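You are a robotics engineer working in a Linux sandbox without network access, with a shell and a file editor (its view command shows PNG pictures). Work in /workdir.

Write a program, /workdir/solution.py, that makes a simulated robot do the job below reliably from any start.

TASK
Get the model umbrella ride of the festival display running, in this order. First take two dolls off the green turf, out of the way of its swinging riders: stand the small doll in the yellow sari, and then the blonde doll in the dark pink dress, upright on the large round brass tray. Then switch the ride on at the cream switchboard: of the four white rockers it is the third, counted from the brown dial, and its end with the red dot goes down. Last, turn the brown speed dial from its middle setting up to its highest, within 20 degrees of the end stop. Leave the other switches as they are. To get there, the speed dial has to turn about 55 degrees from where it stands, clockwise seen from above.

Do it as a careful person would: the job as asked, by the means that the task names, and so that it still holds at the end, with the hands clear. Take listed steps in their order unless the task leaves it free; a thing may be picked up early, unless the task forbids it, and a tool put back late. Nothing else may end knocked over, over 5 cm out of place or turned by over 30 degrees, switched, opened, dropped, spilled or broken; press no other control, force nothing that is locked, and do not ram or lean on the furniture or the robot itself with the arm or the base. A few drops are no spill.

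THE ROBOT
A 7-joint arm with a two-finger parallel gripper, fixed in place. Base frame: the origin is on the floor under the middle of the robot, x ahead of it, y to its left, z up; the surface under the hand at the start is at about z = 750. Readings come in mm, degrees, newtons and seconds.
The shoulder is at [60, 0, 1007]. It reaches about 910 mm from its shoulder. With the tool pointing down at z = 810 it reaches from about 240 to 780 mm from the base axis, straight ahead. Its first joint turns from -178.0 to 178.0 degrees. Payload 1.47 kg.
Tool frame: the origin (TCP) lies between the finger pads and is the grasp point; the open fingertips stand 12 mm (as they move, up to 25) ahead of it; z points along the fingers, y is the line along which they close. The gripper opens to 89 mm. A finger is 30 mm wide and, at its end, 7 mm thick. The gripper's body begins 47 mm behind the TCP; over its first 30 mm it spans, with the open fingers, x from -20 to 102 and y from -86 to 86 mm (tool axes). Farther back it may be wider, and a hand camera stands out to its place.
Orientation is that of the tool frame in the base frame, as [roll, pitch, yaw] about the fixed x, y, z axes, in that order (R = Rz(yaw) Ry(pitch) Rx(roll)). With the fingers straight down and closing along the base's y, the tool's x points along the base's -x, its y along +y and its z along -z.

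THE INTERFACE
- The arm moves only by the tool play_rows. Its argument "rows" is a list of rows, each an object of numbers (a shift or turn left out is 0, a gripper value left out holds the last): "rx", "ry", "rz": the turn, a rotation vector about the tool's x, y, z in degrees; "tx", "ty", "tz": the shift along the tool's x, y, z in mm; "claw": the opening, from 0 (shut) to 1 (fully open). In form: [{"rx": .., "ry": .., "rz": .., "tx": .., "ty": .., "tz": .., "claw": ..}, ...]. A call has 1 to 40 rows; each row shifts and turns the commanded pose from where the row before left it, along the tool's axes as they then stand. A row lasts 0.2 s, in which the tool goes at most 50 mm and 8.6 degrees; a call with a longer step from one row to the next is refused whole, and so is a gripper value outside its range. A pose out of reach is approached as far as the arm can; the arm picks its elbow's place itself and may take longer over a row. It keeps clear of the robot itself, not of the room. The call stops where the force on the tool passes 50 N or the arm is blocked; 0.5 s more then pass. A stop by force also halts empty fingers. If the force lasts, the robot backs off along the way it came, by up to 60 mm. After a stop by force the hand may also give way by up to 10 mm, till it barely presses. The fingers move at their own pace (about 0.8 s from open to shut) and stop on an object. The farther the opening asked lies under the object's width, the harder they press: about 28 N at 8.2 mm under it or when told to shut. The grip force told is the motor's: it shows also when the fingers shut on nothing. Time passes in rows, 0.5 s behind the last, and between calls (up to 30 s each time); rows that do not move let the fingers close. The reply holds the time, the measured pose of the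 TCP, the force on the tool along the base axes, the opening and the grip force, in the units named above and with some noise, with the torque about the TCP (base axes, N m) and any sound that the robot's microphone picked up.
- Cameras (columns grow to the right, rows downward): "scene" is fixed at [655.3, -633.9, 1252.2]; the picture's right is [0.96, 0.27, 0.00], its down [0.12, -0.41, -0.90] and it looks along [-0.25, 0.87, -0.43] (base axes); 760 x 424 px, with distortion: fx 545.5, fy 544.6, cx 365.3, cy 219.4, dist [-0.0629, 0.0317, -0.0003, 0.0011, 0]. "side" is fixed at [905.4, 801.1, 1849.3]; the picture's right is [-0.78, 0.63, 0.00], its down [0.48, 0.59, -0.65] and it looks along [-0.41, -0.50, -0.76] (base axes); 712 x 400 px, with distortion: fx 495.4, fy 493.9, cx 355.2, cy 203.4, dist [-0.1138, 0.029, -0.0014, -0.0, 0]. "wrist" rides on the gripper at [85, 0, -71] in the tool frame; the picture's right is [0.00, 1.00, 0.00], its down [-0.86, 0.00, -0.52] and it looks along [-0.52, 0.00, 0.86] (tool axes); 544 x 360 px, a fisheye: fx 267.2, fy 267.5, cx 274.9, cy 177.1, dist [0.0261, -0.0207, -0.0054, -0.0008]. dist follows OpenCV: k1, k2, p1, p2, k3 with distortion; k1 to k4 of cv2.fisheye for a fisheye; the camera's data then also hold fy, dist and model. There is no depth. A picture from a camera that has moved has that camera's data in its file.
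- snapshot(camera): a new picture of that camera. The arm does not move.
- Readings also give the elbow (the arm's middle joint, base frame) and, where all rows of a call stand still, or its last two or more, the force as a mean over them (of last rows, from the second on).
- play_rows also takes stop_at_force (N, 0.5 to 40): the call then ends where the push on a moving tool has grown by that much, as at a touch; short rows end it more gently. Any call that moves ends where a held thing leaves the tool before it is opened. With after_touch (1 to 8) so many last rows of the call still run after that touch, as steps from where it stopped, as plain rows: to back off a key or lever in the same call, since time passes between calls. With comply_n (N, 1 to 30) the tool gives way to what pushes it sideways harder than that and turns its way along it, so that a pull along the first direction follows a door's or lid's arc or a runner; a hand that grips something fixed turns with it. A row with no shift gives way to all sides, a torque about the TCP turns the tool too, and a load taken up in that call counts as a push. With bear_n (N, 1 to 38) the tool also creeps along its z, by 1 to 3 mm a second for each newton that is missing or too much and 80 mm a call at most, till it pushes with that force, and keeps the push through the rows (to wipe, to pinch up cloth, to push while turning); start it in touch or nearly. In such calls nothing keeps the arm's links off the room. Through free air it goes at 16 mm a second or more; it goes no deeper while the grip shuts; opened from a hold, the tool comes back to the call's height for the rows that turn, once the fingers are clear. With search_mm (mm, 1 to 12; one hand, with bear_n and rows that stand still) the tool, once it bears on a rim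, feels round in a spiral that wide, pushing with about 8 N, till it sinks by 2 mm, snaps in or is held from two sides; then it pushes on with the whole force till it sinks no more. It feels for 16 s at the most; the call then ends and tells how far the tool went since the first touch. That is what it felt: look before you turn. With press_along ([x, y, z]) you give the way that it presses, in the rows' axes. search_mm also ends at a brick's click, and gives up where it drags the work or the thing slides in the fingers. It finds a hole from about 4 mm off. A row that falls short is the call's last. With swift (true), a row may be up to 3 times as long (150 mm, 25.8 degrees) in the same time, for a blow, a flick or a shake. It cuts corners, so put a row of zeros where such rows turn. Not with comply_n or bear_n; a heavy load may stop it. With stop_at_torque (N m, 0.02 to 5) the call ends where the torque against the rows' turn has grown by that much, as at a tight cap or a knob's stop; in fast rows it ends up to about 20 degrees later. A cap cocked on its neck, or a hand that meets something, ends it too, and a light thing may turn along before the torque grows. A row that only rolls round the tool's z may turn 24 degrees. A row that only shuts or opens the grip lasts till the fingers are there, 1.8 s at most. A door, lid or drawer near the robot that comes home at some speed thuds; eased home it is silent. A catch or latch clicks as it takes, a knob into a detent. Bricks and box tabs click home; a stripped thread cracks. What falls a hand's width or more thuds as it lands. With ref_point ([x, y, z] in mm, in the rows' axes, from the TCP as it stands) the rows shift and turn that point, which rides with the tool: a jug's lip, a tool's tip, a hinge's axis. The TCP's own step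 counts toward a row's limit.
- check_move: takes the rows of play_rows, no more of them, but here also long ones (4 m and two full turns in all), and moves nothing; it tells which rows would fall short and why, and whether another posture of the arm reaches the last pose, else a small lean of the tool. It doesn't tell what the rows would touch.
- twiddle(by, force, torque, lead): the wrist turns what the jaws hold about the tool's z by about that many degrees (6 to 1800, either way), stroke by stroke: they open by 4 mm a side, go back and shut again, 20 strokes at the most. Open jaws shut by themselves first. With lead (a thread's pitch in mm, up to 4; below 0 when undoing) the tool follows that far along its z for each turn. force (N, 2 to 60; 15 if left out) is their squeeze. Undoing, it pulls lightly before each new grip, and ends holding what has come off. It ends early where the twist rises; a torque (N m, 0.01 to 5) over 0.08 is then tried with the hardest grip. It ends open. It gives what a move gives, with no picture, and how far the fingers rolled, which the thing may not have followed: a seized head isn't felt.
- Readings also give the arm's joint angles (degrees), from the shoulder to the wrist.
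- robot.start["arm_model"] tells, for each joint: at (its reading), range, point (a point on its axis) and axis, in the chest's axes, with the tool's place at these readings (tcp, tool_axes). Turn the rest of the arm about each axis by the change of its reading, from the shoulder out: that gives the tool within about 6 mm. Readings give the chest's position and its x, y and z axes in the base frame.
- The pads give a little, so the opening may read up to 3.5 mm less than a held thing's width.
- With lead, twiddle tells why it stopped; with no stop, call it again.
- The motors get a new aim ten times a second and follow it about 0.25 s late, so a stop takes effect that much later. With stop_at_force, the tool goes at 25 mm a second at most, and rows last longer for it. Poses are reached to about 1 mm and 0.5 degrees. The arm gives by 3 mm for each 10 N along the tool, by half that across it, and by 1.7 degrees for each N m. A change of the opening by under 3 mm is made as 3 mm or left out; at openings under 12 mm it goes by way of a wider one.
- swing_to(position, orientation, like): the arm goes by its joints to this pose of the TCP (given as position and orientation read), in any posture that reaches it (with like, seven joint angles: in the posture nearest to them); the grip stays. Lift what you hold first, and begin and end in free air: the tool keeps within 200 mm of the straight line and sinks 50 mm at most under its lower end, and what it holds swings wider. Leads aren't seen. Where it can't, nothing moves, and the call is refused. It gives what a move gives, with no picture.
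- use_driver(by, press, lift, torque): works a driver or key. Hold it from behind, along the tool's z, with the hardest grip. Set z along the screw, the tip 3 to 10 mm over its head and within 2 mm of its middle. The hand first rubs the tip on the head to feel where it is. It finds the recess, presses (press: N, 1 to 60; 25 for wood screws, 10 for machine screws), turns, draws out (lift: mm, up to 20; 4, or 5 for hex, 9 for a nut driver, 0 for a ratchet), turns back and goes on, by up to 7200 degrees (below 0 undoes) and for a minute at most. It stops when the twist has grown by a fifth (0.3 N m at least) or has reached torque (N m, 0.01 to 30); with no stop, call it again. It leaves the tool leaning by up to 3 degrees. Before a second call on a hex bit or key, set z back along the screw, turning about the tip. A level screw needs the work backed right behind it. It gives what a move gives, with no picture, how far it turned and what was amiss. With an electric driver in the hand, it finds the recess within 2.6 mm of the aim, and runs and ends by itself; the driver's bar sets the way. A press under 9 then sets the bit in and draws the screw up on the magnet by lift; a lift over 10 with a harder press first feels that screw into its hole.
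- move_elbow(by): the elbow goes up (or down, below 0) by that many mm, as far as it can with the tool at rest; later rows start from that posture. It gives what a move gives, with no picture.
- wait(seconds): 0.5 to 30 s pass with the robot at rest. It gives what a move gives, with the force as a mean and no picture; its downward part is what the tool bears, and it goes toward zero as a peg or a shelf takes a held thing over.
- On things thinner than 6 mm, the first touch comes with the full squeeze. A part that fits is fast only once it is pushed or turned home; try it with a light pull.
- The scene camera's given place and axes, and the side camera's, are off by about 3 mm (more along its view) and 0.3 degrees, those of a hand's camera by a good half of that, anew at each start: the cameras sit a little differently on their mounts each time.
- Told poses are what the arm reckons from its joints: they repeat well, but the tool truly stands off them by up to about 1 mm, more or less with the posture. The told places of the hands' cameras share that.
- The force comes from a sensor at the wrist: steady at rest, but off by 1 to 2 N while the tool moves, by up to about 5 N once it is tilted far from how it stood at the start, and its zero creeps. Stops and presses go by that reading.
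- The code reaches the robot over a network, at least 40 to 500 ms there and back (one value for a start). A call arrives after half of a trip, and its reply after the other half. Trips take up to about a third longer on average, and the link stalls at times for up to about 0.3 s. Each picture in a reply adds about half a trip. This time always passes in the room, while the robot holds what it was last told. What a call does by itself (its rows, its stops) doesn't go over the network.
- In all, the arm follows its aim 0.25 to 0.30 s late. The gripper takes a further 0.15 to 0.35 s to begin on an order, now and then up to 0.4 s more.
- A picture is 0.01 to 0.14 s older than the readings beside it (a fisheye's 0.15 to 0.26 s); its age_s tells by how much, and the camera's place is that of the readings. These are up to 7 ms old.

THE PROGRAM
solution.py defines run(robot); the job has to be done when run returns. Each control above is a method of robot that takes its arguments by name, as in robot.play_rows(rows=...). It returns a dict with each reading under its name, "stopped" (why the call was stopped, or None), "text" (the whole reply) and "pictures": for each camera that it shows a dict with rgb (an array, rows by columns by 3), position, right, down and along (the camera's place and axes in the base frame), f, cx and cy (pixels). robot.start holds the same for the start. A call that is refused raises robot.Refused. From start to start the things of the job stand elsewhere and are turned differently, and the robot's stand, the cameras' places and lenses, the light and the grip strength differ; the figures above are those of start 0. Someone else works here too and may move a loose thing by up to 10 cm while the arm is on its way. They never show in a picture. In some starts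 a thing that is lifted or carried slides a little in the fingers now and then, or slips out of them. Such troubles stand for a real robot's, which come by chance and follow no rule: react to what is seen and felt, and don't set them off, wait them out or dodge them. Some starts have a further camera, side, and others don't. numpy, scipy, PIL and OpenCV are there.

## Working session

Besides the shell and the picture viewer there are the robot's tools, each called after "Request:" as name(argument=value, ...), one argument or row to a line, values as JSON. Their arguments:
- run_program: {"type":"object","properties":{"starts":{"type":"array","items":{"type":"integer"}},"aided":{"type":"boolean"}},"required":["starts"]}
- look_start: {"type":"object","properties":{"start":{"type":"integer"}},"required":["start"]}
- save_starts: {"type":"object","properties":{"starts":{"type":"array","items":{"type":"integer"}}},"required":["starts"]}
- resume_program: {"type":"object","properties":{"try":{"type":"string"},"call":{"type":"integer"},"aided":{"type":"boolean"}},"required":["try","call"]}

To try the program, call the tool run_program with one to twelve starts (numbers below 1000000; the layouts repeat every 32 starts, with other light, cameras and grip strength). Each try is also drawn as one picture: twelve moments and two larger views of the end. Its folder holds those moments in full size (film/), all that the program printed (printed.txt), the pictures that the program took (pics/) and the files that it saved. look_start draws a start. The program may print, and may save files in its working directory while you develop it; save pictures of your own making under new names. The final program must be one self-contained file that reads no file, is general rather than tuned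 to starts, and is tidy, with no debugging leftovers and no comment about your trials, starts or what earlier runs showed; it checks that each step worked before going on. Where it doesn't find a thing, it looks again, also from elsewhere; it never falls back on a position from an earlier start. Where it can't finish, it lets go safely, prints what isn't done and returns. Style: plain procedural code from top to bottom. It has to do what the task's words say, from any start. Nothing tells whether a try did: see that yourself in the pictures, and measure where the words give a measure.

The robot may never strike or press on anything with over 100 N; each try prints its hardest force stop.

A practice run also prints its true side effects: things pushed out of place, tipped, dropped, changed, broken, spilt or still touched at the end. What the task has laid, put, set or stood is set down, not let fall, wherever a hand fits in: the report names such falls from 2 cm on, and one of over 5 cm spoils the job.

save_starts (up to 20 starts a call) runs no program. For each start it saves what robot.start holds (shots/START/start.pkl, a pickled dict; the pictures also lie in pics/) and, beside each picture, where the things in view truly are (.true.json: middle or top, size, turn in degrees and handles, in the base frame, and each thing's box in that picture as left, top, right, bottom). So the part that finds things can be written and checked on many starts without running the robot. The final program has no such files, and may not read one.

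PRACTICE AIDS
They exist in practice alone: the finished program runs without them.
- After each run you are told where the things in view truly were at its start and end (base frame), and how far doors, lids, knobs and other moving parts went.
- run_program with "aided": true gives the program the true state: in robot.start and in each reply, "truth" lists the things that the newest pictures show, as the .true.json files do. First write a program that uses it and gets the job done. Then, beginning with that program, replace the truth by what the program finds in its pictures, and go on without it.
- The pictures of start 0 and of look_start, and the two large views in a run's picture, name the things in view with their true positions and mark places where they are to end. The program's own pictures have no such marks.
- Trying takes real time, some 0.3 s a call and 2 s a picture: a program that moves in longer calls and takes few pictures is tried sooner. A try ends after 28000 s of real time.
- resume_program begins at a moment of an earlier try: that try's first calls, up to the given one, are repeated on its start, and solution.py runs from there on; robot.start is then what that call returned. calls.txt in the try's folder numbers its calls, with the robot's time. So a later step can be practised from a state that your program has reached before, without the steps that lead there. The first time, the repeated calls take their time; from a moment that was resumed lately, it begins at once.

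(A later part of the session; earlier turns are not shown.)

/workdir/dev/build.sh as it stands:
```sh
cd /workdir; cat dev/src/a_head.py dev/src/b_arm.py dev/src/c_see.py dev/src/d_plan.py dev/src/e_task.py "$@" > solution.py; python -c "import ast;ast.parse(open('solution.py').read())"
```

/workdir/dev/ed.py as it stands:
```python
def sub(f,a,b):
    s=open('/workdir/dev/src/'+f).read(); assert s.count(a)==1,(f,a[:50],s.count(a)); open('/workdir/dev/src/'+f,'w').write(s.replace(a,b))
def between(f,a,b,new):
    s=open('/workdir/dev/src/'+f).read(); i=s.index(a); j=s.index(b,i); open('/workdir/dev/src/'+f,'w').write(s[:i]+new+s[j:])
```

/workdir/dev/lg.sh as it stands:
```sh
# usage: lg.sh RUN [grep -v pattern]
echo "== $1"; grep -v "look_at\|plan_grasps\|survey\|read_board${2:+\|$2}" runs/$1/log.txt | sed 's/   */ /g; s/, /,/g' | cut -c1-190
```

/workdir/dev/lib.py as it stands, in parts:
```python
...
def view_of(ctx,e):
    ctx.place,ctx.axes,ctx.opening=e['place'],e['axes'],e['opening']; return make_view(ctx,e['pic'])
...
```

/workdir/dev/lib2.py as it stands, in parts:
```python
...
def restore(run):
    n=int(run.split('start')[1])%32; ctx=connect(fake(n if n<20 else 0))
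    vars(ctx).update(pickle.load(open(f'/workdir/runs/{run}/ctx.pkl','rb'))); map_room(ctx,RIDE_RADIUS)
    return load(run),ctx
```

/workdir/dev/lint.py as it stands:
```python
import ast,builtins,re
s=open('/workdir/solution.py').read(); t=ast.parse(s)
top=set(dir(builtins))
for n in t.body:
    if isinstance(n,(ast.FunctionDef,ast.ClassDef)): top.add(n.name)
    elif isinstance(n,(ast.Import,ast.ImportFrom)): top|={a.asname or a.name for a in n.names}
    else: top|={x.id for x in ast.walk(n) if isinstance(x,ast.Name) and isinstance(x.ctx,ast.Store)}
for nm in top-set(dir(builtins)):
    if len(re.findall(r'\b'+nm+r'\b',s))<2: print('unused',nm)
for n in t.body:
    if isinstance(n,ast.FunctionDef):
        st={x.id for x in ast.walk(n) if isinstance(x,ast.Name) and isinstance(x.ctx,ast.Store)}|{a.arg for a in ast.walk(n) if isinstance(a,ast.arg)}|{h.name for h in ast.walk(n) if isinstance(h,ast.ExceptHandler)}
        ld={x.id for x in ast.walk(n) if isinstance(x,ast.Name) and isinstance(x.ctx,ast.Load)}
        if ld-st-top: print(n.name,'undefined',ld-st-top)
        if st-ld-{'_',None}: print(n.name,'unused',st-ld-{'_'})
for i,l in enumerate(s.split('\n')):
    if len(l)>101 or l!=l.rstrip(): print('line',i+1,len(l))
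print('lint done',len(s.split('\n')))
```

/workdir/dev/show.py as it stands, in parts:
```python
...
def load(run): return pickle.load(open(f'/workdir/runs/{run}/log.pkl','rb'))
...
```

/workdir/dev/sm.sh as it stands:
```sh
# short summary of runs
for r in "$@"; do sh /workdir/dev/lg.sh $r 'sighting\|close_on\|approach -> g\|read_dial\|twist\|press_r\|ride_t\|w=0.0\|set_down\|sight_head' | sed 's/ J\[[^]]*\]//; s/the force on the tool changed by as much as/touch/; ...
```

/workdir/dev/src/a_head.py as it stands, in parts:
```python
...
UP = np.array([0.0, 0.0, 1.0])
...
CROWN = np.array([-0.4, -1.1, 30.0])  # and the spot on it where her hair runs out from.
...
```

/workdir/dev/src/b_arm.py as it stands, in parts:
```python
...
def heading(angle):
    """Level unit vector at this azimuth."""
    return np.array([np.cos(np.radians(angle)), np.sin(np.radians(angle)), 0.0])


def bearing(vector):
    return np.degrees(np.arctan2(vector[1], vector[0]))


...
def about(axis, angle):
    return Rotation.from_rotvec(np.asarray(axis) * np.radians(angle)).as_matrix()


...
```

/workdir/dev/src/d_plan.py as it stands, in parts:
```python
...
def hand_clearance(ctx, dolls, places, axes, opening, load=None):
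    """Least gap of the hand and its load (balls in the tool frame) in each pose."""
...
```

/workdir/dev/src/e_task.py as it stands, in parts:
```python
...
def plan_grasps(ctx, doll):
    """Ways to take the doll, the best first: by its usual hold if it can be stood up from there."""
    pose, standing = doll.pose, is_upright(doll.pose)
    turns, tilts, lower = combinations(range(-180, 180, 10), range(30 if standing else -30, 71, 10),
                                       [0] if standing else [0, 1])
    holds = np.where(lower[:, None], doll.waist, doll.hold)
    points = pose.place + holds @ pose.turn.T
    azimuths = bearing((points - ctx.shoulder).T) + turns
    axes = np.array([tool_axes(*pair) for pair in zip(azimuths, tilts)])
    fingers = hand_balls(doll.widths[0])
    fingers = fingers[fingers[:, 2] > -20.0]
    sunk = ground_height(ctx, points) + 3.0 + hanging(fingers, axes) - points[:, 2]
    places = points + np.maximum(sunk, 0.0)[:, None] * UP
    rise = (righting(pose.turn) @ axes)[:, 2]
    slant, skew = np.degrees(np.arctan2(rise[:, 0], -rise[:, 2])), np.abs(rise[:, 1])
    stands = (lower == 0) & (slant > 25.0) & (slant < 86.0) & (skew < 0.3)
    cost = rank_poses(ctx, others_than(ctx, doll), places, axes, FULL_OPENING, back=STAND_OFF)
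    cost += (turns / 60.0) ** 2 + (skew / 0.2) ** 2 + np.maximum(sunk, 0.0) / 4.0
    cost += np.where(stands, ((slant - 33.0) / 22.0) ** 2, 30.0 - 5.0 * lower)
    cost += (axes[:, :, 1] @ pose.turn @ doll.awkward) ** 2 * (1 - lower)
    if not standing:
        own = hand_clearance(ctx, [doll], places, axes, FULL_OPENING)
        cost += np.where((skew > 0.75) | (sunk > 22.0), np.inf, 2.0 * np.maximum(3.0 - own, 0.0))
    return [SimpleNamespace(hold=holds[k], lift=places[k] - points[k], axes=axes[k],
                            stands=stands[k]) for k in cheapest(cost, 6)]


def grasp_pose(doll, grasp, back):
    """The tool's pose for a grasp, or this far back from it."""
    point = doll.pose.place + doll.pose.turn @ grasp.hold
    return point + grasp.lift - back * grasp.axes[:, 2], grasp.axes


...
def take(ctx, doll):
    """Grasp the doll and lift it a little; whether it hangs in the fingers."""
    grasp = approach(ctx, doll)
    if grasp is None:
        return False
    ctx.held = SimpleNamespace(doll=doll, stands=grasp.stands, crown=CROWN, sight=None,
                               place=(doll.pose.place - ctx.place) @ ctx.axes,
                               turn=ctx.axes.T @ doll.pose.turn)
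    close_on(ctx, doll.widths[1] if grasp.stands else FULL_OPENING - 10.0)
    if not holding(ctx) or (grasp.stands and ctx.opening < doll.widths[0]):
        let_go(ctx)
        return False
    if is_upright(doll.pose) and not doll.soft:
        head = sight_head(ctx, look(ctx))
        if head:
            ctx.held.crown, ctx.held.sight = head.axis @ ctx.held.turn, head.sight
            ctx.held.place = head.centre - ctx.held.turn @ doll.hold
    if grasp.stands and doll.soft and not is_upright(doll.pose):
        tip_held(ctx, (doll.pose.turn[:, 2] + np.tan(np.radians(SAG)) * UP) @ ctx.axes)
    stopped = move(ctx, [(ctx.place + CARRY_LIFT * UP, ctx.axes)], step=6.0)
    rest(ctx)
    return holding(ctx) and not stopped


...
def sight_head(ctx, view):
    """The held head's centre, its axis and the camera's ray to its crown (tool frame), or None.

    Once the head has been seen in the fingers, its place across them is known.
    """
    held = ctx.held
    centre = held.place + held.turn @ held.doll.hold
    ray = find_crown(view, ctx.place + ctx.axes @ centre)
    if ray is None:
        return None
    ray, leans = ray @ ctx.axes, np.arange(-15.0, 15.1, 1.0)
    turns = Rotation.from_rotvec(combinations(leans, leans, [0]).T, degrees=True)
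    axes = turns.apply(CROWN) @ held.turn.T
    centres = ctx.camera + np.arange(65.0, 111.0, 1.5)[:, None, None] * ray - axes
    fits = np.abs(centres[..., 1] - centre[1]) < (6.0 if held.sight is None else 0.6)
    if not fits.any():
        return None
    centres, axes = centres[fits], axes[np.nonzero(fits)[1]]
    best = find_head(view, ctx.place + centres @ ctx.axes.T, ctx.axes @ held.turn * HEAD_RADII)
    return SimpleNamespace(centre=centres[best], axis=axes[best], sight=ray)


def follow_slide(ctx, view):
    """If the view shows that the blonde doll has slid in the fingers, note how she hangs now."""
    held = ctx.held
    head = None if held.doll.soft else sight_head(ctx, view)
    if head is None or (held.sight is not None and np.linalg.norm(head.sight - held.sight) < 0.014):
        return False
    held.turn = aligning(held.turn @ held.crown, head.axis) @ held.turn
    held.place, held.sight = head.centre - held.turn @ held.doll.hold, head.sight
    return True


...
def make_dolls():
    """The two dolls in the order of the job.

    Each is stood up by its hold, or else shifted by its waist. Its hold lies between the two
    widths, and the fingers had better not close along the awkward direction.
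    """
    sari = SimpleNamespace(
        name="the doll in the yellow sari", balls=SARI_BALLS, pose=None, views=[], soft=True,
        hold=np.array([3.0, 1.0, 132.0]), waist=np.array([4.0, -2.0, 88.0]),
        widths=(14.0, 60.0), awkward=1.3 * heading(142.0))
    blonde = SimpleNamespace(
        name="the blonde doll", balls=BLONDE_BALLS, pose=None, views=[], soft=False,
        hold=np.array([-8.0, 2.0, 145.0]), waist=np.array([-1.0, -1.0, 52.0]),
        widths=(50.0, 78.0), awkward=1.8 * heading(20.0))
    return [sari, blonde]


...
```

```bash
cd /workdir/dev && cat > e14.py <<'E'
from ed import *
sub('e_task.py','''    cost += (axes[:, :, 1] @ pose.turn @ doll.awkward) ** 2 * (1 - lower)
''','''    awkward = (axes[:, :, 1] @ pose.turn @ doll.awkward) ** 2 * (1 - lower)
    cost += awkward + (awkward / 2.6) ** 8
''')
sub('e_task.py','awkward=1.8 * heading(20.0)','awkward=1.8 * heading(17.0)')
sub('e_task.py','np.arange(65.0, 111.0, 1.5)','np.linspace(72.0, 123.0, 34)')
sub('e_task.py','''    Once the head has been seen in the fingers, its place across them is known.
''','''    Once the head has been seen in the fingers, its place across them is known, as long
    as their opening stays the same.
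''')
sub('e_task.py','''    fits = np.abs(centres[..., 1] - centre[1]) < (6.0 if held.sight is None else 0.6)
''','''    play = 6.0 if held.sight is None else max(0.6, 0.6 * abs(ctx.opening - held.opening))
    fits = np.abs(centres[..., 1] - centre[1]) < play
''')
sub('e_task.py','''            ctx.held.place = head.centre - ctx.held.turn @ doll.hold
''','''            ctx.held.place = head.centre - ctx.held.turn @ doll.hold
            ctx.held.opening = ctx.opening
''')
sub('e_task.py','''    held.place, held.sight = head.centre - held.turn @ held.doll.hold, head.sight
''','''    held.place = head.centre - held.turn @ held.doll.hold
    held.sight, held.opening = head.sight, ctx.opening
''')
sub('e_task.py','''crown=CROWN, sight=None,
''','''crown=CROWN, sight=None, opening=None,
''')
E
python e14.py; sh build.sh; python lint.py; cat > t24.py <<'E'
from lib2 import *
def tr(e): return [t for t in e['truth'] if t['name']=='blonde doll'][0]
for run,yaw in (('028_start659',-78),('024_start2068',65),('021_start1',164),('023_start19',-80),('028_start654',149),('028_start656',153)):
    L,ctx=restore(run); doll=ctx.dolls[1]
    I=[i for i,e in enumerate(L) if 50<e['opening']<75 and e['place'][2]>880][:2]
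    v=view_of(ctx,L[I[0]]); t=tr(L[I[0]-1]); turn=about(UP,t['yaw']); place=np.array([*t['centre'][:2],756.])
    ctx.held=SimpleNamespace(doll=doll,crown=CROWN,sight=None,opening=None,place=(place-ctx.place)@ctx.axes,turn=ctx.axes.T@turn)
    h=sight_head(ctx,v); ctx.held.crown,ctx.held.sight=h.axis@ctx.held.turn,h.sight; ctx.held.place=h.centre-ctx.held.turn@doll.hold; ctx.held.opening=ctx.opening
    v=view_of(ctx,L[I[1]]); r=follow_slide(ctx,v); T=ctx.axes@ctx.held.turn; p=ctx.place+ctx.axes@ctx.held.place
    t=tr(L[I[1]]); print(run,h.centre.round(1),r,(p+86*T[:,2]).round(),'tilt',np.degrees(np.arccos(T[2,2])).round(1),'| true',t['centre'],t['tilt'])
L,ctx=restore('028_start659'); ctx.dolls=[SimpleNamespace(**{**vars(n),'pose':o.pose}) for n,o in zip(make_dolls(),ctx.dolls)]
d=ctx.dolls[1]; d.pose=SimpleNamespace(place=np.array([888,-86,756.]),turn=about(UP,-78))
for g in plan_grasps(ctx,d): print(round(bearing(g.axes[:,1])+90),round(np.degrees(np.arccos(-g.axes[2,2]))),hand_clearance(ctx,[],grasp_pose(d,g,0)[0][None],g.axes[None],89.).round())
E
python t24.py
```

```text
lint done 1642
028_start659 [ 3.4 -3.2  8.9] True [ 410. -213.  864.] tilt 14.5 | true [405.0, -211.0, 867.0] 14
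024_start2068 [-1.9 -1.2  0.5] True [ 353. -181.  879.] tilt 4.2 | true [354.0, -179.0, 881.0] 5
021_start1 [-3.1  0.8  2.2] True [346. 324. 862.] tilt 9.4 | true [347.0, 325.0, 867.0] 11
023_start19 [-1.1 -5.5  4.4] True [ 395. -186.  877.] tilt 5.7 | true [391.0, -193.0, 879.0] 7
028_start654 [-2.8  2.8 -0.2] False [343. 157. 877.] tilt 0.1 | true [342.0, 156.0, 881.0] 1
028_start656 [-4.2  3.1  2. ] False [346. -85. 877.] tilt 0.1 | true [346.0, -87.0, 881.0] 2
15 50 [31.]
5 40 [20.]
15 40 [29.]
5 50 [20.]
15 60 [33.]
5 60 [21.]
```

```bash
cd /workdir && cp -r dev/src dev/src_v5 && sh dev/build.sh dev/spy.py
```

```text
(no output)
```

Request:
run_program(
  starts=[659,979,963,973,978,960],
  aided=true,
)

```text
start 659: the program ran to its end; ended at 693 s after 374 calls; force stops 0; side effects: none; picture: runs/029_start659/film.png
truly, at the start (base frame, mm): yellow sari doll middle [662.0, 184.0, 841.0], turned -20.0 degrees; large brass tray middle [352.0, -212.0, 760.0], turned 105.0 degrees; blonde doll middle [889.0, -88.0, 842.0], turned -80.0 degrees; umbrella switch middle [574.0, -332.0, 802.0], turned to -0.0 degrees (shut 0.0, open 24.0); speed dial middle [575.0, -493.0, 813.0], turned to 60.0 degrees (shut 0.0, open 120.0); small potted plant middle [573.0, -29.0, 825.0], turned -90.0 degrees; canopy tassel middle [767.0, 67.0, 1005.0], turned to 0.0 degrees (shut -60.0, open 60.0)
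truly, at the end (base frame, mm): yellow sari doll middle [323.0, -310.0, 839.0], turned -146.0 degrees; large brass tray middle [356.0, -276.0, 760.0], turned 105.0 degrees; blonde doll middle [388.0, -237.0, 840.0], turned 121.0 degrees; umbrella switch middle [575.0, -332.0, 802.0], turned to 23.9 degrees (shut 0.0, open 24.0); speed dial middle [575.0, -493.0, 813.0], turned to 113.9 degrees (shut 0.0, open 120.0); blonde doll's right arm middle [417.0, -257.0, 845.0], turned to 44.5 degrees (shut 0.0, open 130.0); blonde doll's left arm middle [378.0, -218.0, 839.0], turned to 0.0 degrees (shut 0.0, open 130.0); swing switch middle [574.0, -285.0, 802.0], turned to -0.0 degrees (shut 0.0, open 24.0); carousel switch middle [574.0, -379.0, 802.0], turned to -0.0 degrees (shut 0.0, open 24.0); lights switch middle [575.0, -426.0, 802.0], turned to 24.0 degrees (shut 0.0, open 24.0)
truly, parts that move: umbrella switch turns from 0 (shut) to 24 (open) degrees: -0 at the start, -0 to 24 on the way, 23.9 at the end; speed dial turns from 0 (shut) to 120 (open) degrees: 60 at the start, 60 to 113.9 on the way, 113.9 at the end; canopy tassel turns from -60 (shut) to 60 (open) degrees: 0 at the start, 0 to 2.3 on the way, 2.3 at the end; swing switch turns from 0 (shut) to 24 (open) degrees: -0 at the start, -0 to -0 on the way, -0 at the end; carousel switch turns from 0 (shut) to 24 (open) degrees: -0 at the start, -0 to -0 on the way, -0 at the end; lights switch turns from 0 (shut) to 24 (open) degrees: 24 at the start, 24 to 24 on the way, 24 at the end; umbrella ride canopy turns from 0 (shut) to 360 (open) degrees: -0 at the start, -0 to 2491 on the way, 2491 at the end; rose-frocked doll rider turns from -70 (shut) to 70 (open) degrees: -0 at the start, -0 to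 3.2 on the way, 3.2 at the end
The job is done.

start 979: the program ran to its end; ended at 305 s after 184 calls; force stops 0; side effects: none; picture: runs/029_start979/film.png
truly, at the start (base frame, mm): yellow sari doll middle [662.0, 184.0, 841.0], turned -20.0 degrees; large brass tray middle [352.0, -212.0, 760.0], turned 105.0 degrees; blonde doll middle [889.0, -88.0, 842.0], turned -80.0 degrees; umbrella switch middle [574.0, -332.0, 802.0], turned to -0.0 degrees (shut 0.0, open 24.0); speed dial middle [575.0, -493.0, 813.0], turned to 60.0 degrees (shut 0.0, open 120.0)
truly, at the end (base frame, mm): yellow sari doll middle [323.0, -244.0, 839.0], turned -157.0 degrees; large brass tray middle [352.0, -212.0, 760.0], turned 105.0 degrees; blonde doll middle [396.0, -159.0, 840.0], turned 177.0 degrees; umbrella switch middle [575.0, -332.0, 802.0], turned to 24.0 degrees (shut 0.0, open 24.0); speed dial middle [575.0, -493.0, 813.0], turned to 114.3 degrees (shut 0.0, open 120.0); blonde doll's right arm middle [430.0, -143.0, 849.0], turned to 61.9 degrees (shut 0.0, open 130.0); blonde doll's left arm middle [374.0, -155.0, 839.0], turned to 6.0 degrees (shut 0.0, open 130.0); swing switch middle [574.0, -285.0, 802.0], turned to -0.0 degrees (shut 0.0, open 24.0); carousel switch middle [574.0, -379.0, 802.0], turned to -0.0 degrees (shut 0.0, open 24.0); lights switch middle [575.0, -426.0, 802.0], turned to 24.0 degrees (shut 0.0, open 24.0)
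truly, parts that move: umbrella switch turns from 0 (shut) to 24 (open) degrees: -0 at the start, -0 to 24 on the way, 24 at the end; speed dial turns from 0 (shut) to 120 (open) degrees: 60 at the start, 60 to 114.3 on the way, 114.3 at the end; swing switch turns from 0 (shut) to 24 (open) degrees: -0 at the start, -0 to -0 on the way, -0 at the end; carousel switch turns from 0 (shut) to 24 (open) degrees: -0 at the start, -0 to -0 on the way, -0 at the end; lights switch turns from 0 (shut) to 24 (open) degrees: 24 at the start, 24 to 24 on the way, 24 at the end; canopy tassel turns from -60 (shut) to 60 (open) degrees: 0 at the start, 0 to 0 on the way, 0 at the end; umbrella ride canopy turns from 0 (shut) to 360 (open) degrees: -0 at the start, -0 to 2652.6 on the way, 2652.6 at the end; rose-frocked doll rider turns from -70 (shut) to 70 (open) degrees: -0 at the start, -0 to 9.6 on the way, 3.2 at the end
The job is done.

start 963: the program ran to its end; ended at 290 s after 179 calls; force stops 0; side effects: none; picture: runs/029_start963/film.png
truly, at the start (base frame, mm): yellow sari doll middle [544.0, 532.0, 841.0], turned -77.0 degrees; large brass tray middle [371.0, 136.0, 760.0], turned 11.0 degrees; blonde doll middle [876.0, 310.0, 842.0], turned 134.0 degrees; umbrella switch middle [574.0, 18.0, 802.0], turned to -0.0 degrees (shut 0.0, open 24.0); speed dial middle [575.0, -143.0, 813.0], turned to 60.0 degrees (shut 0.0, open 120.0); swing switch middle [574.0, 65.0, 802.0], turned to -0.0 degrees (shut 0.0, open 24.0); carousel switch middle [574.0, -29.0, 802.0], turned to -0.0 degrees (shut 0.0, open 24.0); lights switch middle [576.0, -76.0, 802.0], turned to 24.0 degrees (shut 0.0, open 24.0); small potted plant middle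 [620.0, 236.0, 825.0], turned -90.0 degrees; sponge middle [300.0, -190.0, 766.0]
truly, at the end (base frame, mm): yellow sari doll middle [373.0, 187.0, 839.0], turned 157.0 degrees; large brass tray middle [371.0, 136.0, 760.0], turned 11.0 degrees; blonde doll middle [364.0, 79.0, 840.0], turned -96.0 degrees; umbrella switch middle [576.0, 18.0, 802.0], turned to 24.0 degrees (shut 0.0, open 24.0); speed dial middle [575.0, -143.0, 813.0], turned to 113.8 degrees (shut 0.0, open 120.0); lights switch middle [576.0, -76.0, 802.0], turned to 24.0 degrees (shut 0.0, open 24.0); blonde doll's left arm middle [358.0, 57.0, 839.0], turned to 6.0 degrees (shut 0.0, open 130.0); carousel switch middle [574.0, -29.0, 802.0], turned to -0.0 degrees (shut 0.0, open 24.0); blonde doll's right arm middle [350.0, 113.0, 849.0], turned to 61.9 degrees (shut 0.0, open 130.0); swing switch middle [574.0, 65.0, 802.0], turned to -0.0 degrees (shut 0.0, open 24.0)
truly, parts that move: umbrella switch turns from 0 (shut) to 24 (open) degrees: -0 at the start, -0 to 24 on the way, 24 at the end; speed dial turns from 0 (shut) to 120 (open) degrees: 60 at the start, 59.8 to 113.8 on the way, 113.8 at the end; swing switch turns from 0 (shut) to 24 (open) degrees: -0 at the start, -0 to -0 on the way, -0 at the end; carousel switch turns from 0 (shut) to 24 (open) degrees: -0 at the start, -0 to -0 on the way, -0 at the end; lights switch turns from 0 (shut) to 24 (open) degrees: 24 at the start, 24 to 24 on the way, 24 at the end; spray bottle trigger turns from 0 (shut) to 20 (open) degrees: -0 at the start, -0 to -0 on the way, -0 at the end; umbrella ride canopy turns from 0 (shut) to 360 (open) degrees: -0 at the start, -0 to 2318.5 on the way, 2318.5 at the end; blue-frocked doll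 rider turns from -70 (shut) to 70 (open) degrees: -0 at the start, -0 to 3.2 on the way, 3.2 at the end
The job is done.

start 973: the program ran to its end; ended at 313 s after 179 calls; force stops 0; side effects: none; picture: runs/029_start973/film.png
truly, at the start (base frame, mm): yellow sari doll middle [534.0, 527.0, 841.0], turned 179.0 degrees; large brass tray middle [368.0, 57.0, 760.0], turned -6.0 degrees; blonde doll middle [898.0, -74.0, 842.0], turned -110.0 degrees; umbrella switch middle [574.0, -132.0, 802.0], turned to -0.0 degrees (shut 0.0, open 24.0); speed dial middle [575.0, -293.0, 813.0], turned to 60.0 degrees (shut 0.0, open 120.0); swing switch middle [574.0, -85.0, 802.0], turned to -0.0 degrees (shut 0.0, open 24.0); small potted plant middle [573.0, 135.0, 825.0], turned -90.0 degrees; carousel switch middle [574.0, -179.0, 802.0], turned to -0.0 degrees (shut 0.0, open 24.0); lights switch middle [575.0, -226.0, 802.0], turned to 24.0 degrees (shut 0.0, open 24.0)
truly, at the end (base frame, mm): yellow sari doll middle [375.0, 99.0, 839.0], turned 65.0 degrees; large brass tray middle [368.0, 57.0, 760.0], turned -6.0 degrees; blonde doll middle [382.0, -10.0, 840.0], turned 35.0 degrees; umbrella switch middle [575.0, -132.0, 802.0], turned to 24.0 degrees (shut 0.0, open 24.0); speed dial middle [575.0, -293.0, 813.0], turned to 114.4 degrees (shut 0.0, open 120.0); blonde doll's right arm middle [365.0, -43.0, 849.0], turned to 61.9 degrees (shut 0.0, open 130.0); blonde doll's left arm middle [402.0, 0.0, 839.0], turned to 6.0 degrees (shut 0.0, open 130.0); carousel switch middle [574.0, -179.0, 802.0], turned to -0.0 degrees (shut 0.0, open 24.0); lights switch middle [575.0, -226.0, 802.0], turned to 24.0 degrees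 (shut 0.0, open 24.0); swing switch middle [574.0, -85.0, 802.0], turned to -0.0 degrees (shut 0.0, open 24.0)
truly, parts that move: umbrella switch turns from 0 (shut) to 24 (open) degrees: -0 at the start, -0 to 24 on the way, 24 at the end; speed dial turns from 0 (shut) to 120 (open) degrees: 60 at the start, 60 to 114.4 on the way, 114.4 at the end; swing switch turns from 0 (shut) to 24 (open) degrees: -0 at the start, -0 to -0 on the way, -0 at the end; carousel switch turns from 0 (shut) to 24 (open) degrees: -0 at the start, -0 to -0 on the way, -0 at the end; lights switch turns from 0 (shut) to 24 (open) degrees: 24 at the start, 24 to 24 on the way, 24 at the end; spray bottle trigger turns from 0 (shut) to 20 (open) degrees: -0 at the start, -0 to -0 on the way, -0 at the end; canopy tassel turns from -60 (shut) to 60 (open) degrees: 0 at the start, 0 to 0 on the way, 0 at the end; umbrella ride canopy turns from 0 (shut) to 360 (open) degrees: -0 at the start, -0 to 2933.2 on the way, 2933.2 at the end
The job is done.

start 978: the program ran to its end; ended at 303 s after 180 calls; force stops 0; side effects: none; picture: runs/029_start978/film.png
truly, at the start (base frame, mm): yellow sari doll middle [596.0, 357.0, 841.0], turned 165.0 degrees; large brass tray middle [369.0, 278.0, 760.0], turned -12.0 degrees; blonde doll middle [865.0, 149.0, 842.0], turned 153.0 degrees; umbrella switch middle [574.0, -132.0, 802.0], turned to -0.0 degrees (shut 0.0, open 24.0); speed dial middle [575.0, -293.0, 813.0], turned to 60.0 degrees (shut 0.0, open 120.0)
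truly, at the end (base frame, mm): yellow sari doll middle [356.0, 330.0, 839.0], turned -127.0 degrees; large brass tray middle [369.0, 278.0, 760.0], turned -12.0 degrees; blonde doll middle [408.0, 237.0, 840.0], turned -147.0 degrees; umbrella switch middle [575.0, -132.0, 802.0], turned to 24.0 degrees (shut 0.0, open 24.0); speed dial middle [575.0, -293.0, 813.0], turned to 115.9 degrees (shut 0.0, open 120.0); carousel switch middle [574.0, -179.0, 802.0], turned to -0.0 degrees (shut 0.0, open 24.0); lights switch middle [575.0, -226.0, 802.0], turned to 24.0 degrees (shut 0.0, open 24.0); swing switch middle [574.0, -85.0, 802.0], turned to -0.0 degrees (shut 0.0, open 24.0)
truly, parts that move: umbrella switch turns from 0 (shut) to 24 (open) degrees: -0 at the start, -0 to 24 on the way, 24 at the end; speed dial turns from 0 (shut) to 120 (open) degrees: 60 at the start, 60 to 115.9 on the way, 115.9 at the end; spray bottle trigger turns from 0 (shut) to 20 (open) degrees: -0 at the start, -0 to -0 on the way, -0 at the end; lights switch turns from 0 (shut) to 24 (open) degrees: 24 at the start, 24 to 24 on the way, 24 at the end; swing switch turns from 0 (shut) to 24 (open) degrees: -0 at the start, -0 to -0 on the way, -0 at the end; carousel switch turns from 0 (shut) to 24 (open) degrees: -0 at the start, -0 to -0 on the way, -0 at the end; canopy tassel turns from -60 (shut) to 60 (open) degrees: 0 at the start, 0 to 0 on the way, 0 at the end; umbrella ride canopy turns from 0 (shut) to 360 (open) degrees: -0 at the start, -0 to 3147 on the way, 3147 at the end
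The job is done.

start 960: the program ran to its end; ended at 280 s after 178 calls; force stops 0; side effects: none; picture: runs/029_start960/film.png
truly, at the start (base frame, mm): yellow sari doll middle [690.0, 356.0, 841.0], turned -89.0 degrees; large brass tray middle [329.0, 372.0, 760.0], turned -178.0 degrees; blonde doll middle [664.0, 60.0, 842.0], turned 87.0 degrees; umbrella switch middle [574.0, 18.0, 802.0], turned to -0.0 degrees (shut 0.0, open 24.0); speed dial middle [575.0, -143.0, 813.0], turned to 60.0 degrees (shut 0.0, open 120.0); swing switch middle [574.0, 65.0, 802.0], turned to -0.0 degrees (shut 0.0, open 24.0); carousel switch middle [574.0, -29.0, 802.0], turned to -0.0 degrees (shut 0.0, open 24.0); small potted plant middle [541.0, 236.0, 825.0], turned -90.0 degrees; lights switch middle [576.0, -76.0, 802.0], turned to 24.0 degrees (shut 0.0, open 24.0); blonde doll's right arm middle [680.0, 26.0, 851.0], turned to 62.0 degrees (shut 0.0, open 130.0); blonde doll's left arm middle [668.0, 82.0, 841.0], turned to 6.0 degrees (shut 0.0, open 130.0); sponge middle [300.0, -190.0, 766.0]
truly, at the end (base frame, mm): yellow sari doll middle [307.0, 411.0, 839.0], turned -14.0 degrees; large brass tray middle [329.0, 372.0, 760.0], turned -178.0 degrees; blonde doll middle [367.0, 313.0, 840.0], turned -64.0 degrees; umbrella switch middle [576.0, 18.0, 802.0], turned to 24.0 degrees (shut 0.0, open 24.0); speed dial middle [575.0, -143.0, 813.0], turned to 114.6 degrees (shut 0.0, open 120.0); lights switch middle [576.0, -76.0, 802.0], turned to 24.0 degrees (shut 0.0, open 24.0); carousel switch middle [574.0, -29.0, 802.0], turned to -0.0 degrees (shut 0.0, open 24.0); swing switch middle [574.0, 65.0, 802.0], turned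 to -0.0 degrees (shut 0.0, open 24.0)
truly, parts that move: umbrella switch turns from 0 (shut) to 24 (open) degrees: -0 at the start, -0 to 24 on the way, 24 at the end; speed dial turns from 0 (shut) to 120 (open) degrees: 60 at the start, 60 to 114.6 on the way, 114.6 at the end; swing switch turns from 0 (shut) to 24 (open) degrees: -0 at the start, -0 to -0 on the way, -0 at the end; carousel switch turns from 0 (shut) to 24 (open) degrees: -0 at the start, -0 to -0 on the way, -0 at the end; lights switch turns from 0 (shut) to 24 (open) degrees: 24 at the start, 24 to 24 on the way, 24 at the end; blonde doll's right arm turns from 0 (shut) to 130 (open) degrees: 62 at the start, 61.9 to 62 on the way, 61.9 at the end; blonde doll's left arm turns from 0 (shut) to 130 (open) degrees: 6 at the start, 6 to 6 on the way, 6 at the end; umbrella ride canopy turns from 0 (shut) to 360 (open) degrees: -0 at the start, -0 to 1733.4 on the way, 1733.4 at the end
The job is done.
```

```bash
cd /workdir; sh dev/sm.sh 029_start659 | head -150
```

```text
== 029_start659
 107.3 take -> True w29.5 g25.1 [ye 664,184,788 y-26 t6]
 107.3 route n26 foot max 38 mean 38 refused 0
 114.5 ! call61 row 26: the held thing left the tool;  z=929.0 w=16.3 [ye 337,93,745 y-110 t9][bl 889,-88,756 y-80 t0]
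 114.5 carry -> False w16.3 g27.5 [ye 337,93,745 y-110 t9]
 117.2 ! call63 row 2: touch  z=928.2 w=13.2 [ye 338,93,744 y-110 t10][bl 889,-88,756 y-80 t0]
 163.2 ! call88 row 2: the held thing left the tool;  z=882.9 w=46.3 [ye 353,101,749 y-105 t1][bl 889,-88,756 y-80 t0]
 177.7 take -> True w24.7 g23.1 [ye 354,102,785 y-90 t5]
 177.7 route n16 foot max 38 mean 38 refused 0
 180.7 ! call98 row 7: the held thing left the tool;  z=928.7 w=12.5 [ye 392,-69,717 y45 t97][bl 889,-88,756 y-80 t0]
 180.7 carry -> False w12.5 g1.5 [ye 392,-69,717 y45 t97]
 265.0 take -> True w29.3 g24.1 [ye 381,-68,750 y46 t98]
 265.0 route n18 foot max 118 mean 48 refused 0
 276.3 carry -> True w27.1 g23.8 [ye 320,-220,773 y-115 t18]
 277.6 follow_tray -> True [ye 320,-220,773 y-115 t18]
 277.6 route n6 foot max 38 mean 38 refused 0
 281.7 carry -> True w27.1 g23.7 [ye 322,-283,773 y-115 t18]
 289.0 ! call154 row 17: touch  z=900.9 w=27.1 [ye 322,-283,746 y-116 t18][bl 889,-88,756 y-80 t0]
 344.6 take -> True w31.2 g23.3 [ye 347,-278,793 y-139 t1]
 344.6 route n4 foot max 38 mean 38 refused 0
 347.2 carry -> True w31.2 g22.9 [ye 327,-315,795 y-139 t1]
 415.7 ! call228 row 2: the held thing left the tool;  z=900.0 w=64.1 [ye 323,-310,754 y-146 t0][bl 890,-87,756 y-62 t1]
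 424.9 take -> True w58.3 g26.5 [bl 889,-85,791 y-58 t2]
 424.9 route n20 foot max 98 mean 59 refused 0
 428.6 carry -> False w0.0 g21.8 [bl 843,-126,751 y-66 t13]
 490.8 take -> True w62.4 g27.0 [bl 949,-50,782 y-71 t89]
 490.8 route n26 foot max 198 mean 120 refused 0
 507.2 carry -> True w60.0 g27.4 [bl 465,240,751 y-129 t100]
 507.2 bring_nearer -> None w60.0 g27.4 [bl 465,240,751 y-129 t100]
 510.8 ! call274 row 7: touch  z=807.9 w=60.0 [ye 323,-310,754 y-146 t0][bl 465,239,742 y-129 t100]
 566.4 take -> True w64.3 g27.1 [bl 454,242,776 y-146 t86]
 566.4 route n20 foot max 98 mean 51 refused 0
 577.8 carry -> True w64.1 g27.3 [bl 390,-244,791 y114 t5]
 579.2 follow_slide -> True [bl 390,-244,791 y114 t5]
 579.2 route n4 foot max 58 mean 52 refused 0
 582.8 carry -> True w64.1 g27.2 [bl 390,-239,796 y114 t2]
 591.8 ! call317 row 24: touch  z=897.3 w=64.1 [ye 323,-310,754 y-146 t0][bl 389,-239,753 y115 t2]
```

View /workdir/runs/029_start659/film.png

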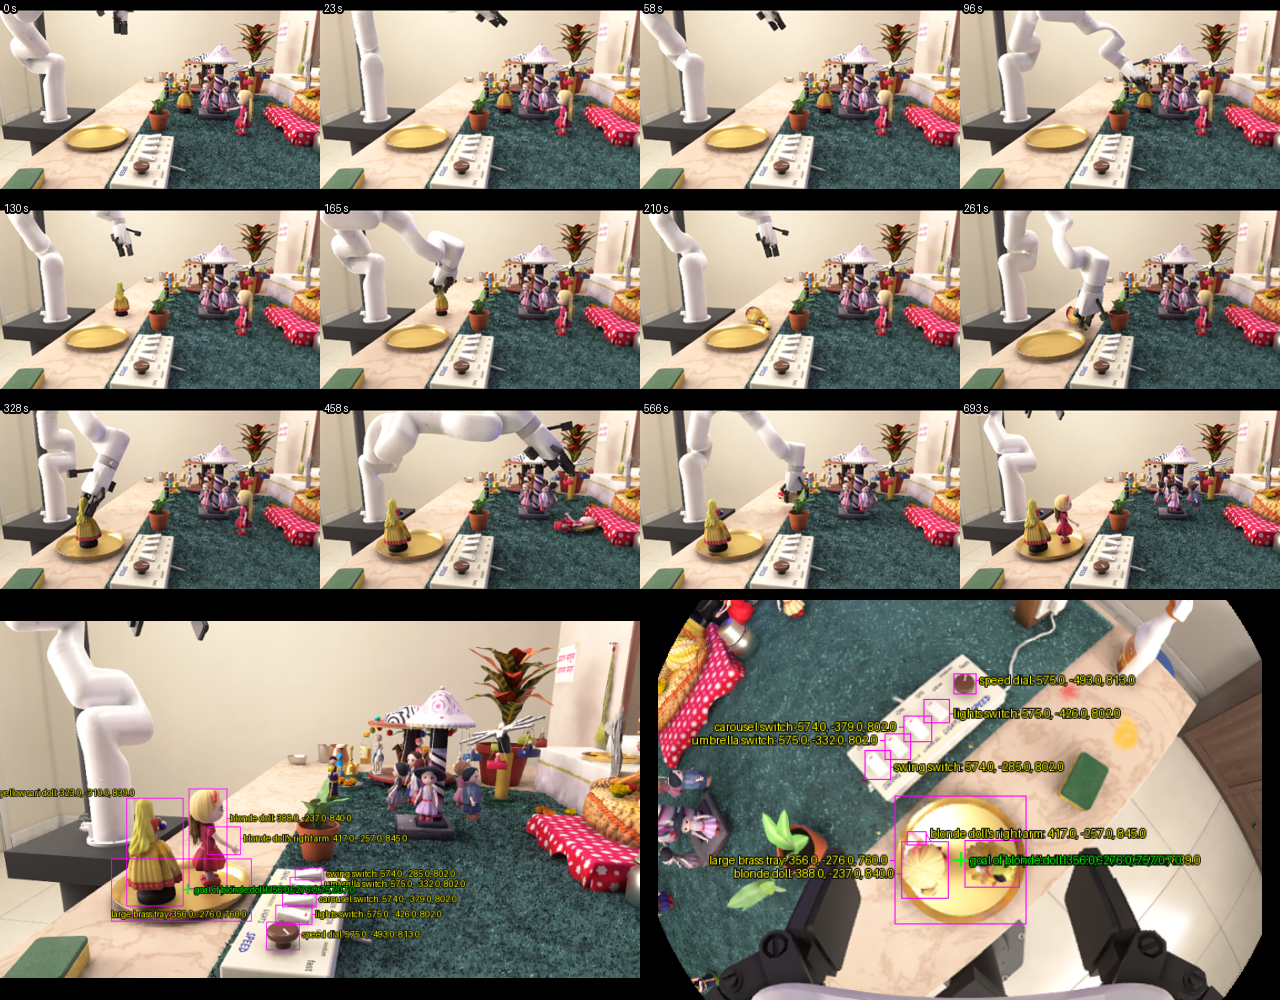

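```bash
cd /workdir/dev; cat spy.py | head -80; python - <<'E'
import pickle,numpy as np
L=pickle.load(open('../runs/029_start659/log.pkl','rb'))
print(type(L),len(L)); print(L[5].keys() if isinstance(L[5],dict) else L[5])
E
```

```text
# ---- development logging (not part of the final program)
import pickle, time, traceback, functools
_OUT=[]; _PICS=[]; _S=SimpleNamespace(ctx=None,truth={},depth=0,clock=0)
def _say(s): _OUT.append(f"{_S.clock:6.1f} "+"  "*_S.depth+s)
def _t(n):
    t=_S.truth.get(n)
    return '' if not t else f"[{n[:2]} {t['centre'][0]:.0f},{t['centre'][1]:.0f},{t['foot_top_z'][0]:.0f} y{t['yaw']:.0f} t{t['tilt']}]"
def _fmt(x):
    if isinstance(x,SimpleNamespace):
        if hasattr(x,'fitness'): return f"pose({(x.place+85*x.turn[:,2]).round().astype(int).tolist()} y{bearing(x.turn[:,0]):.0f} t{np.degrees(np.arccos(min(x.turn[2,2],1))):.0f} q{x.fitness:.2f} tot{x.total:.0f})"
        if hasattr(x,'eye'): return f"view{len(_PICS)-1}"
        if hasattr(x,'sight') and hasattr(x,'axis'):
            c=_S.ctx; a=c.axes@x.axis/np.linalg.norm(x.axis); return f"head c{x.centre.round(1).tolist()} lean{np.degrees(a[:2]).round(1).tolist()} sight{x.sight.round(3).tolist()} view{len(_PICS)-1}"
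        if hasattr(x,'stands'): return f"grasp(z{x.hold[2]:.0f} up{x.lift[2]:.0f} az{bearing(x.axes[:,1])+90:.0f} tilt{np.degrees(np.arctan2(x.axes[2,0],-x.axes[2,2])):.0f} {'S' if x.stands else 'R'})"
        return ''
    if isinstance(x,list): return ' '.join(_fmt(y) for y in x[:1])
    if isinstance(x,np.ndarray): return str(x.round(1).tolist()) if x.size<=3 else (f"az{bearing(x[:,1])-90:.0f} tilt{np.degrees(np.arccos(-x[2,2])):.0f}" if x.shape==(3,3) else str(x[-2].round(1).tolist()))
    return str(x)[:80]
def _wrap(name,state):
    f=globals()[name]
    @functools.wraps(f)
    def g(*a,**k):
        if a and hasattr(a[0],'robot'): _S.ctx=a[0]
        h=getattr(_S.ctx,'held',None); _S.depth+=1; t0=time.process_time()
        try: r=f(*a,**k)
        except Exception as e:
            _S.depth-=1; _say(f"{name} RAISED {e!r}"[:200]); raise
        _S.depth-=1; c=_S.ctx; d=[x for x in a if hasattr(x,'widths')] or ([h.doll] if h else [])
        if name in('follow_tray','follow_slide') and not r: return r
        n={'the blonde doll':'blonde doll'}.get(d[0].name,'yellow sari doll') if d else None
        _say(f"{name} -> {_fmt(r)}"+(f" tcp{c.place.round().astype(int).tolist()} w{c.opening} g{c.squeeze} J{c.joints.round().astype(int).tolist()}" if state else '')+(' '+_t(n) if n else '')+(f" cpu{time.process_time()-t0:.0f}" if time.process_time()-t0>6 else ''))
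        return r
    globals()[name]=g
for _n in 'sighting follow_tray plan_grasps ride_turns read_board read_dial look_at sight_head follow_slide'.split():
    if _n in globals() and _n!='locate': _wrap(_n,False)
for _n in 'approach close_on take carry set_down press_rocker twist_dial survey bring_nearer'.split():
    if _n in globals(): _wrap(_n,True)
class _Spy:
    def __init__(s,r): s._r=r; s.start=r.start; s.Refused=r.Refused; s.n=0
    def __getattr__(s,n):
        def call(**k):
            r=getattr(s._r,n)(**k); s.n+=1; _S.clock=r.get('clock',_S.clock)
            for t in r.get('truth') or []: _S.truth[t['name']]=t
            if (r.get('stopped') or r.get('heard')): _say(f"! call{s.n} {str(r.get('stopped'))[11:62]} heard={r.get('heard')} z={r['position'][2]} F={r['wrist_force']} w={r['gripper_width']} {_t('yellow sari doll')}{_t('blonde doll')}")
            if n=='snapshot':
                c=_S.ctx; _PICS.append(dict(tag=str(len(_PICS)),cam=k['camera'],pic=r['pictures'][k['camera']],truth=r.get('truth'),place=c.place,axes=c.axes,opening=c.opening,call=s.n))
            return r
        return call
_run=run
def run(robot):
    try: _run(_Spy(robot))
    except Exception: _say(traceback.format_exc()); raise
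    finally:
        open('log.txt','w').write('\n'.join(_OUT)+'\n'); pickle.dump(_PICS,open('log.pkl','wb'))
        for d in _S.ctx.dolls: d.views=[]
        pickle.dump({k:v for k,v in vars(_S.ctx).items() if k not in('robot','room','reply','low_views')},open('ctx.pkl','wb'))

_cm=can_move
def can_move(ctx,poses):
    ok=_cm(ctx,poses)
    if not ok and ctx.held: _S.cm=getattr(_S,'cm',0)+1
    return ok
_mv=move
def move(ctx,poses,*a,**k):
    if ctx.held and k.get('turn')==5.0:
        b=held_balls(ctx); hs=[p[2]-hanging(b,r[None])[0]-TURF_Z for p,r in poses]
        _say(f"route n{len(poses)} foot max {max(hs):.0f} mean {np.mean(hs):.0f} refused {getattr(_S,'cm',0)}"); _S.cm=0
    return _mv(ctx,poses,*a,**k)
<class 'list'> 53
dict_keys(['tag', 'cam', 'pic', 'truth', 'place', 'axes', 'opening', 'call'])
```

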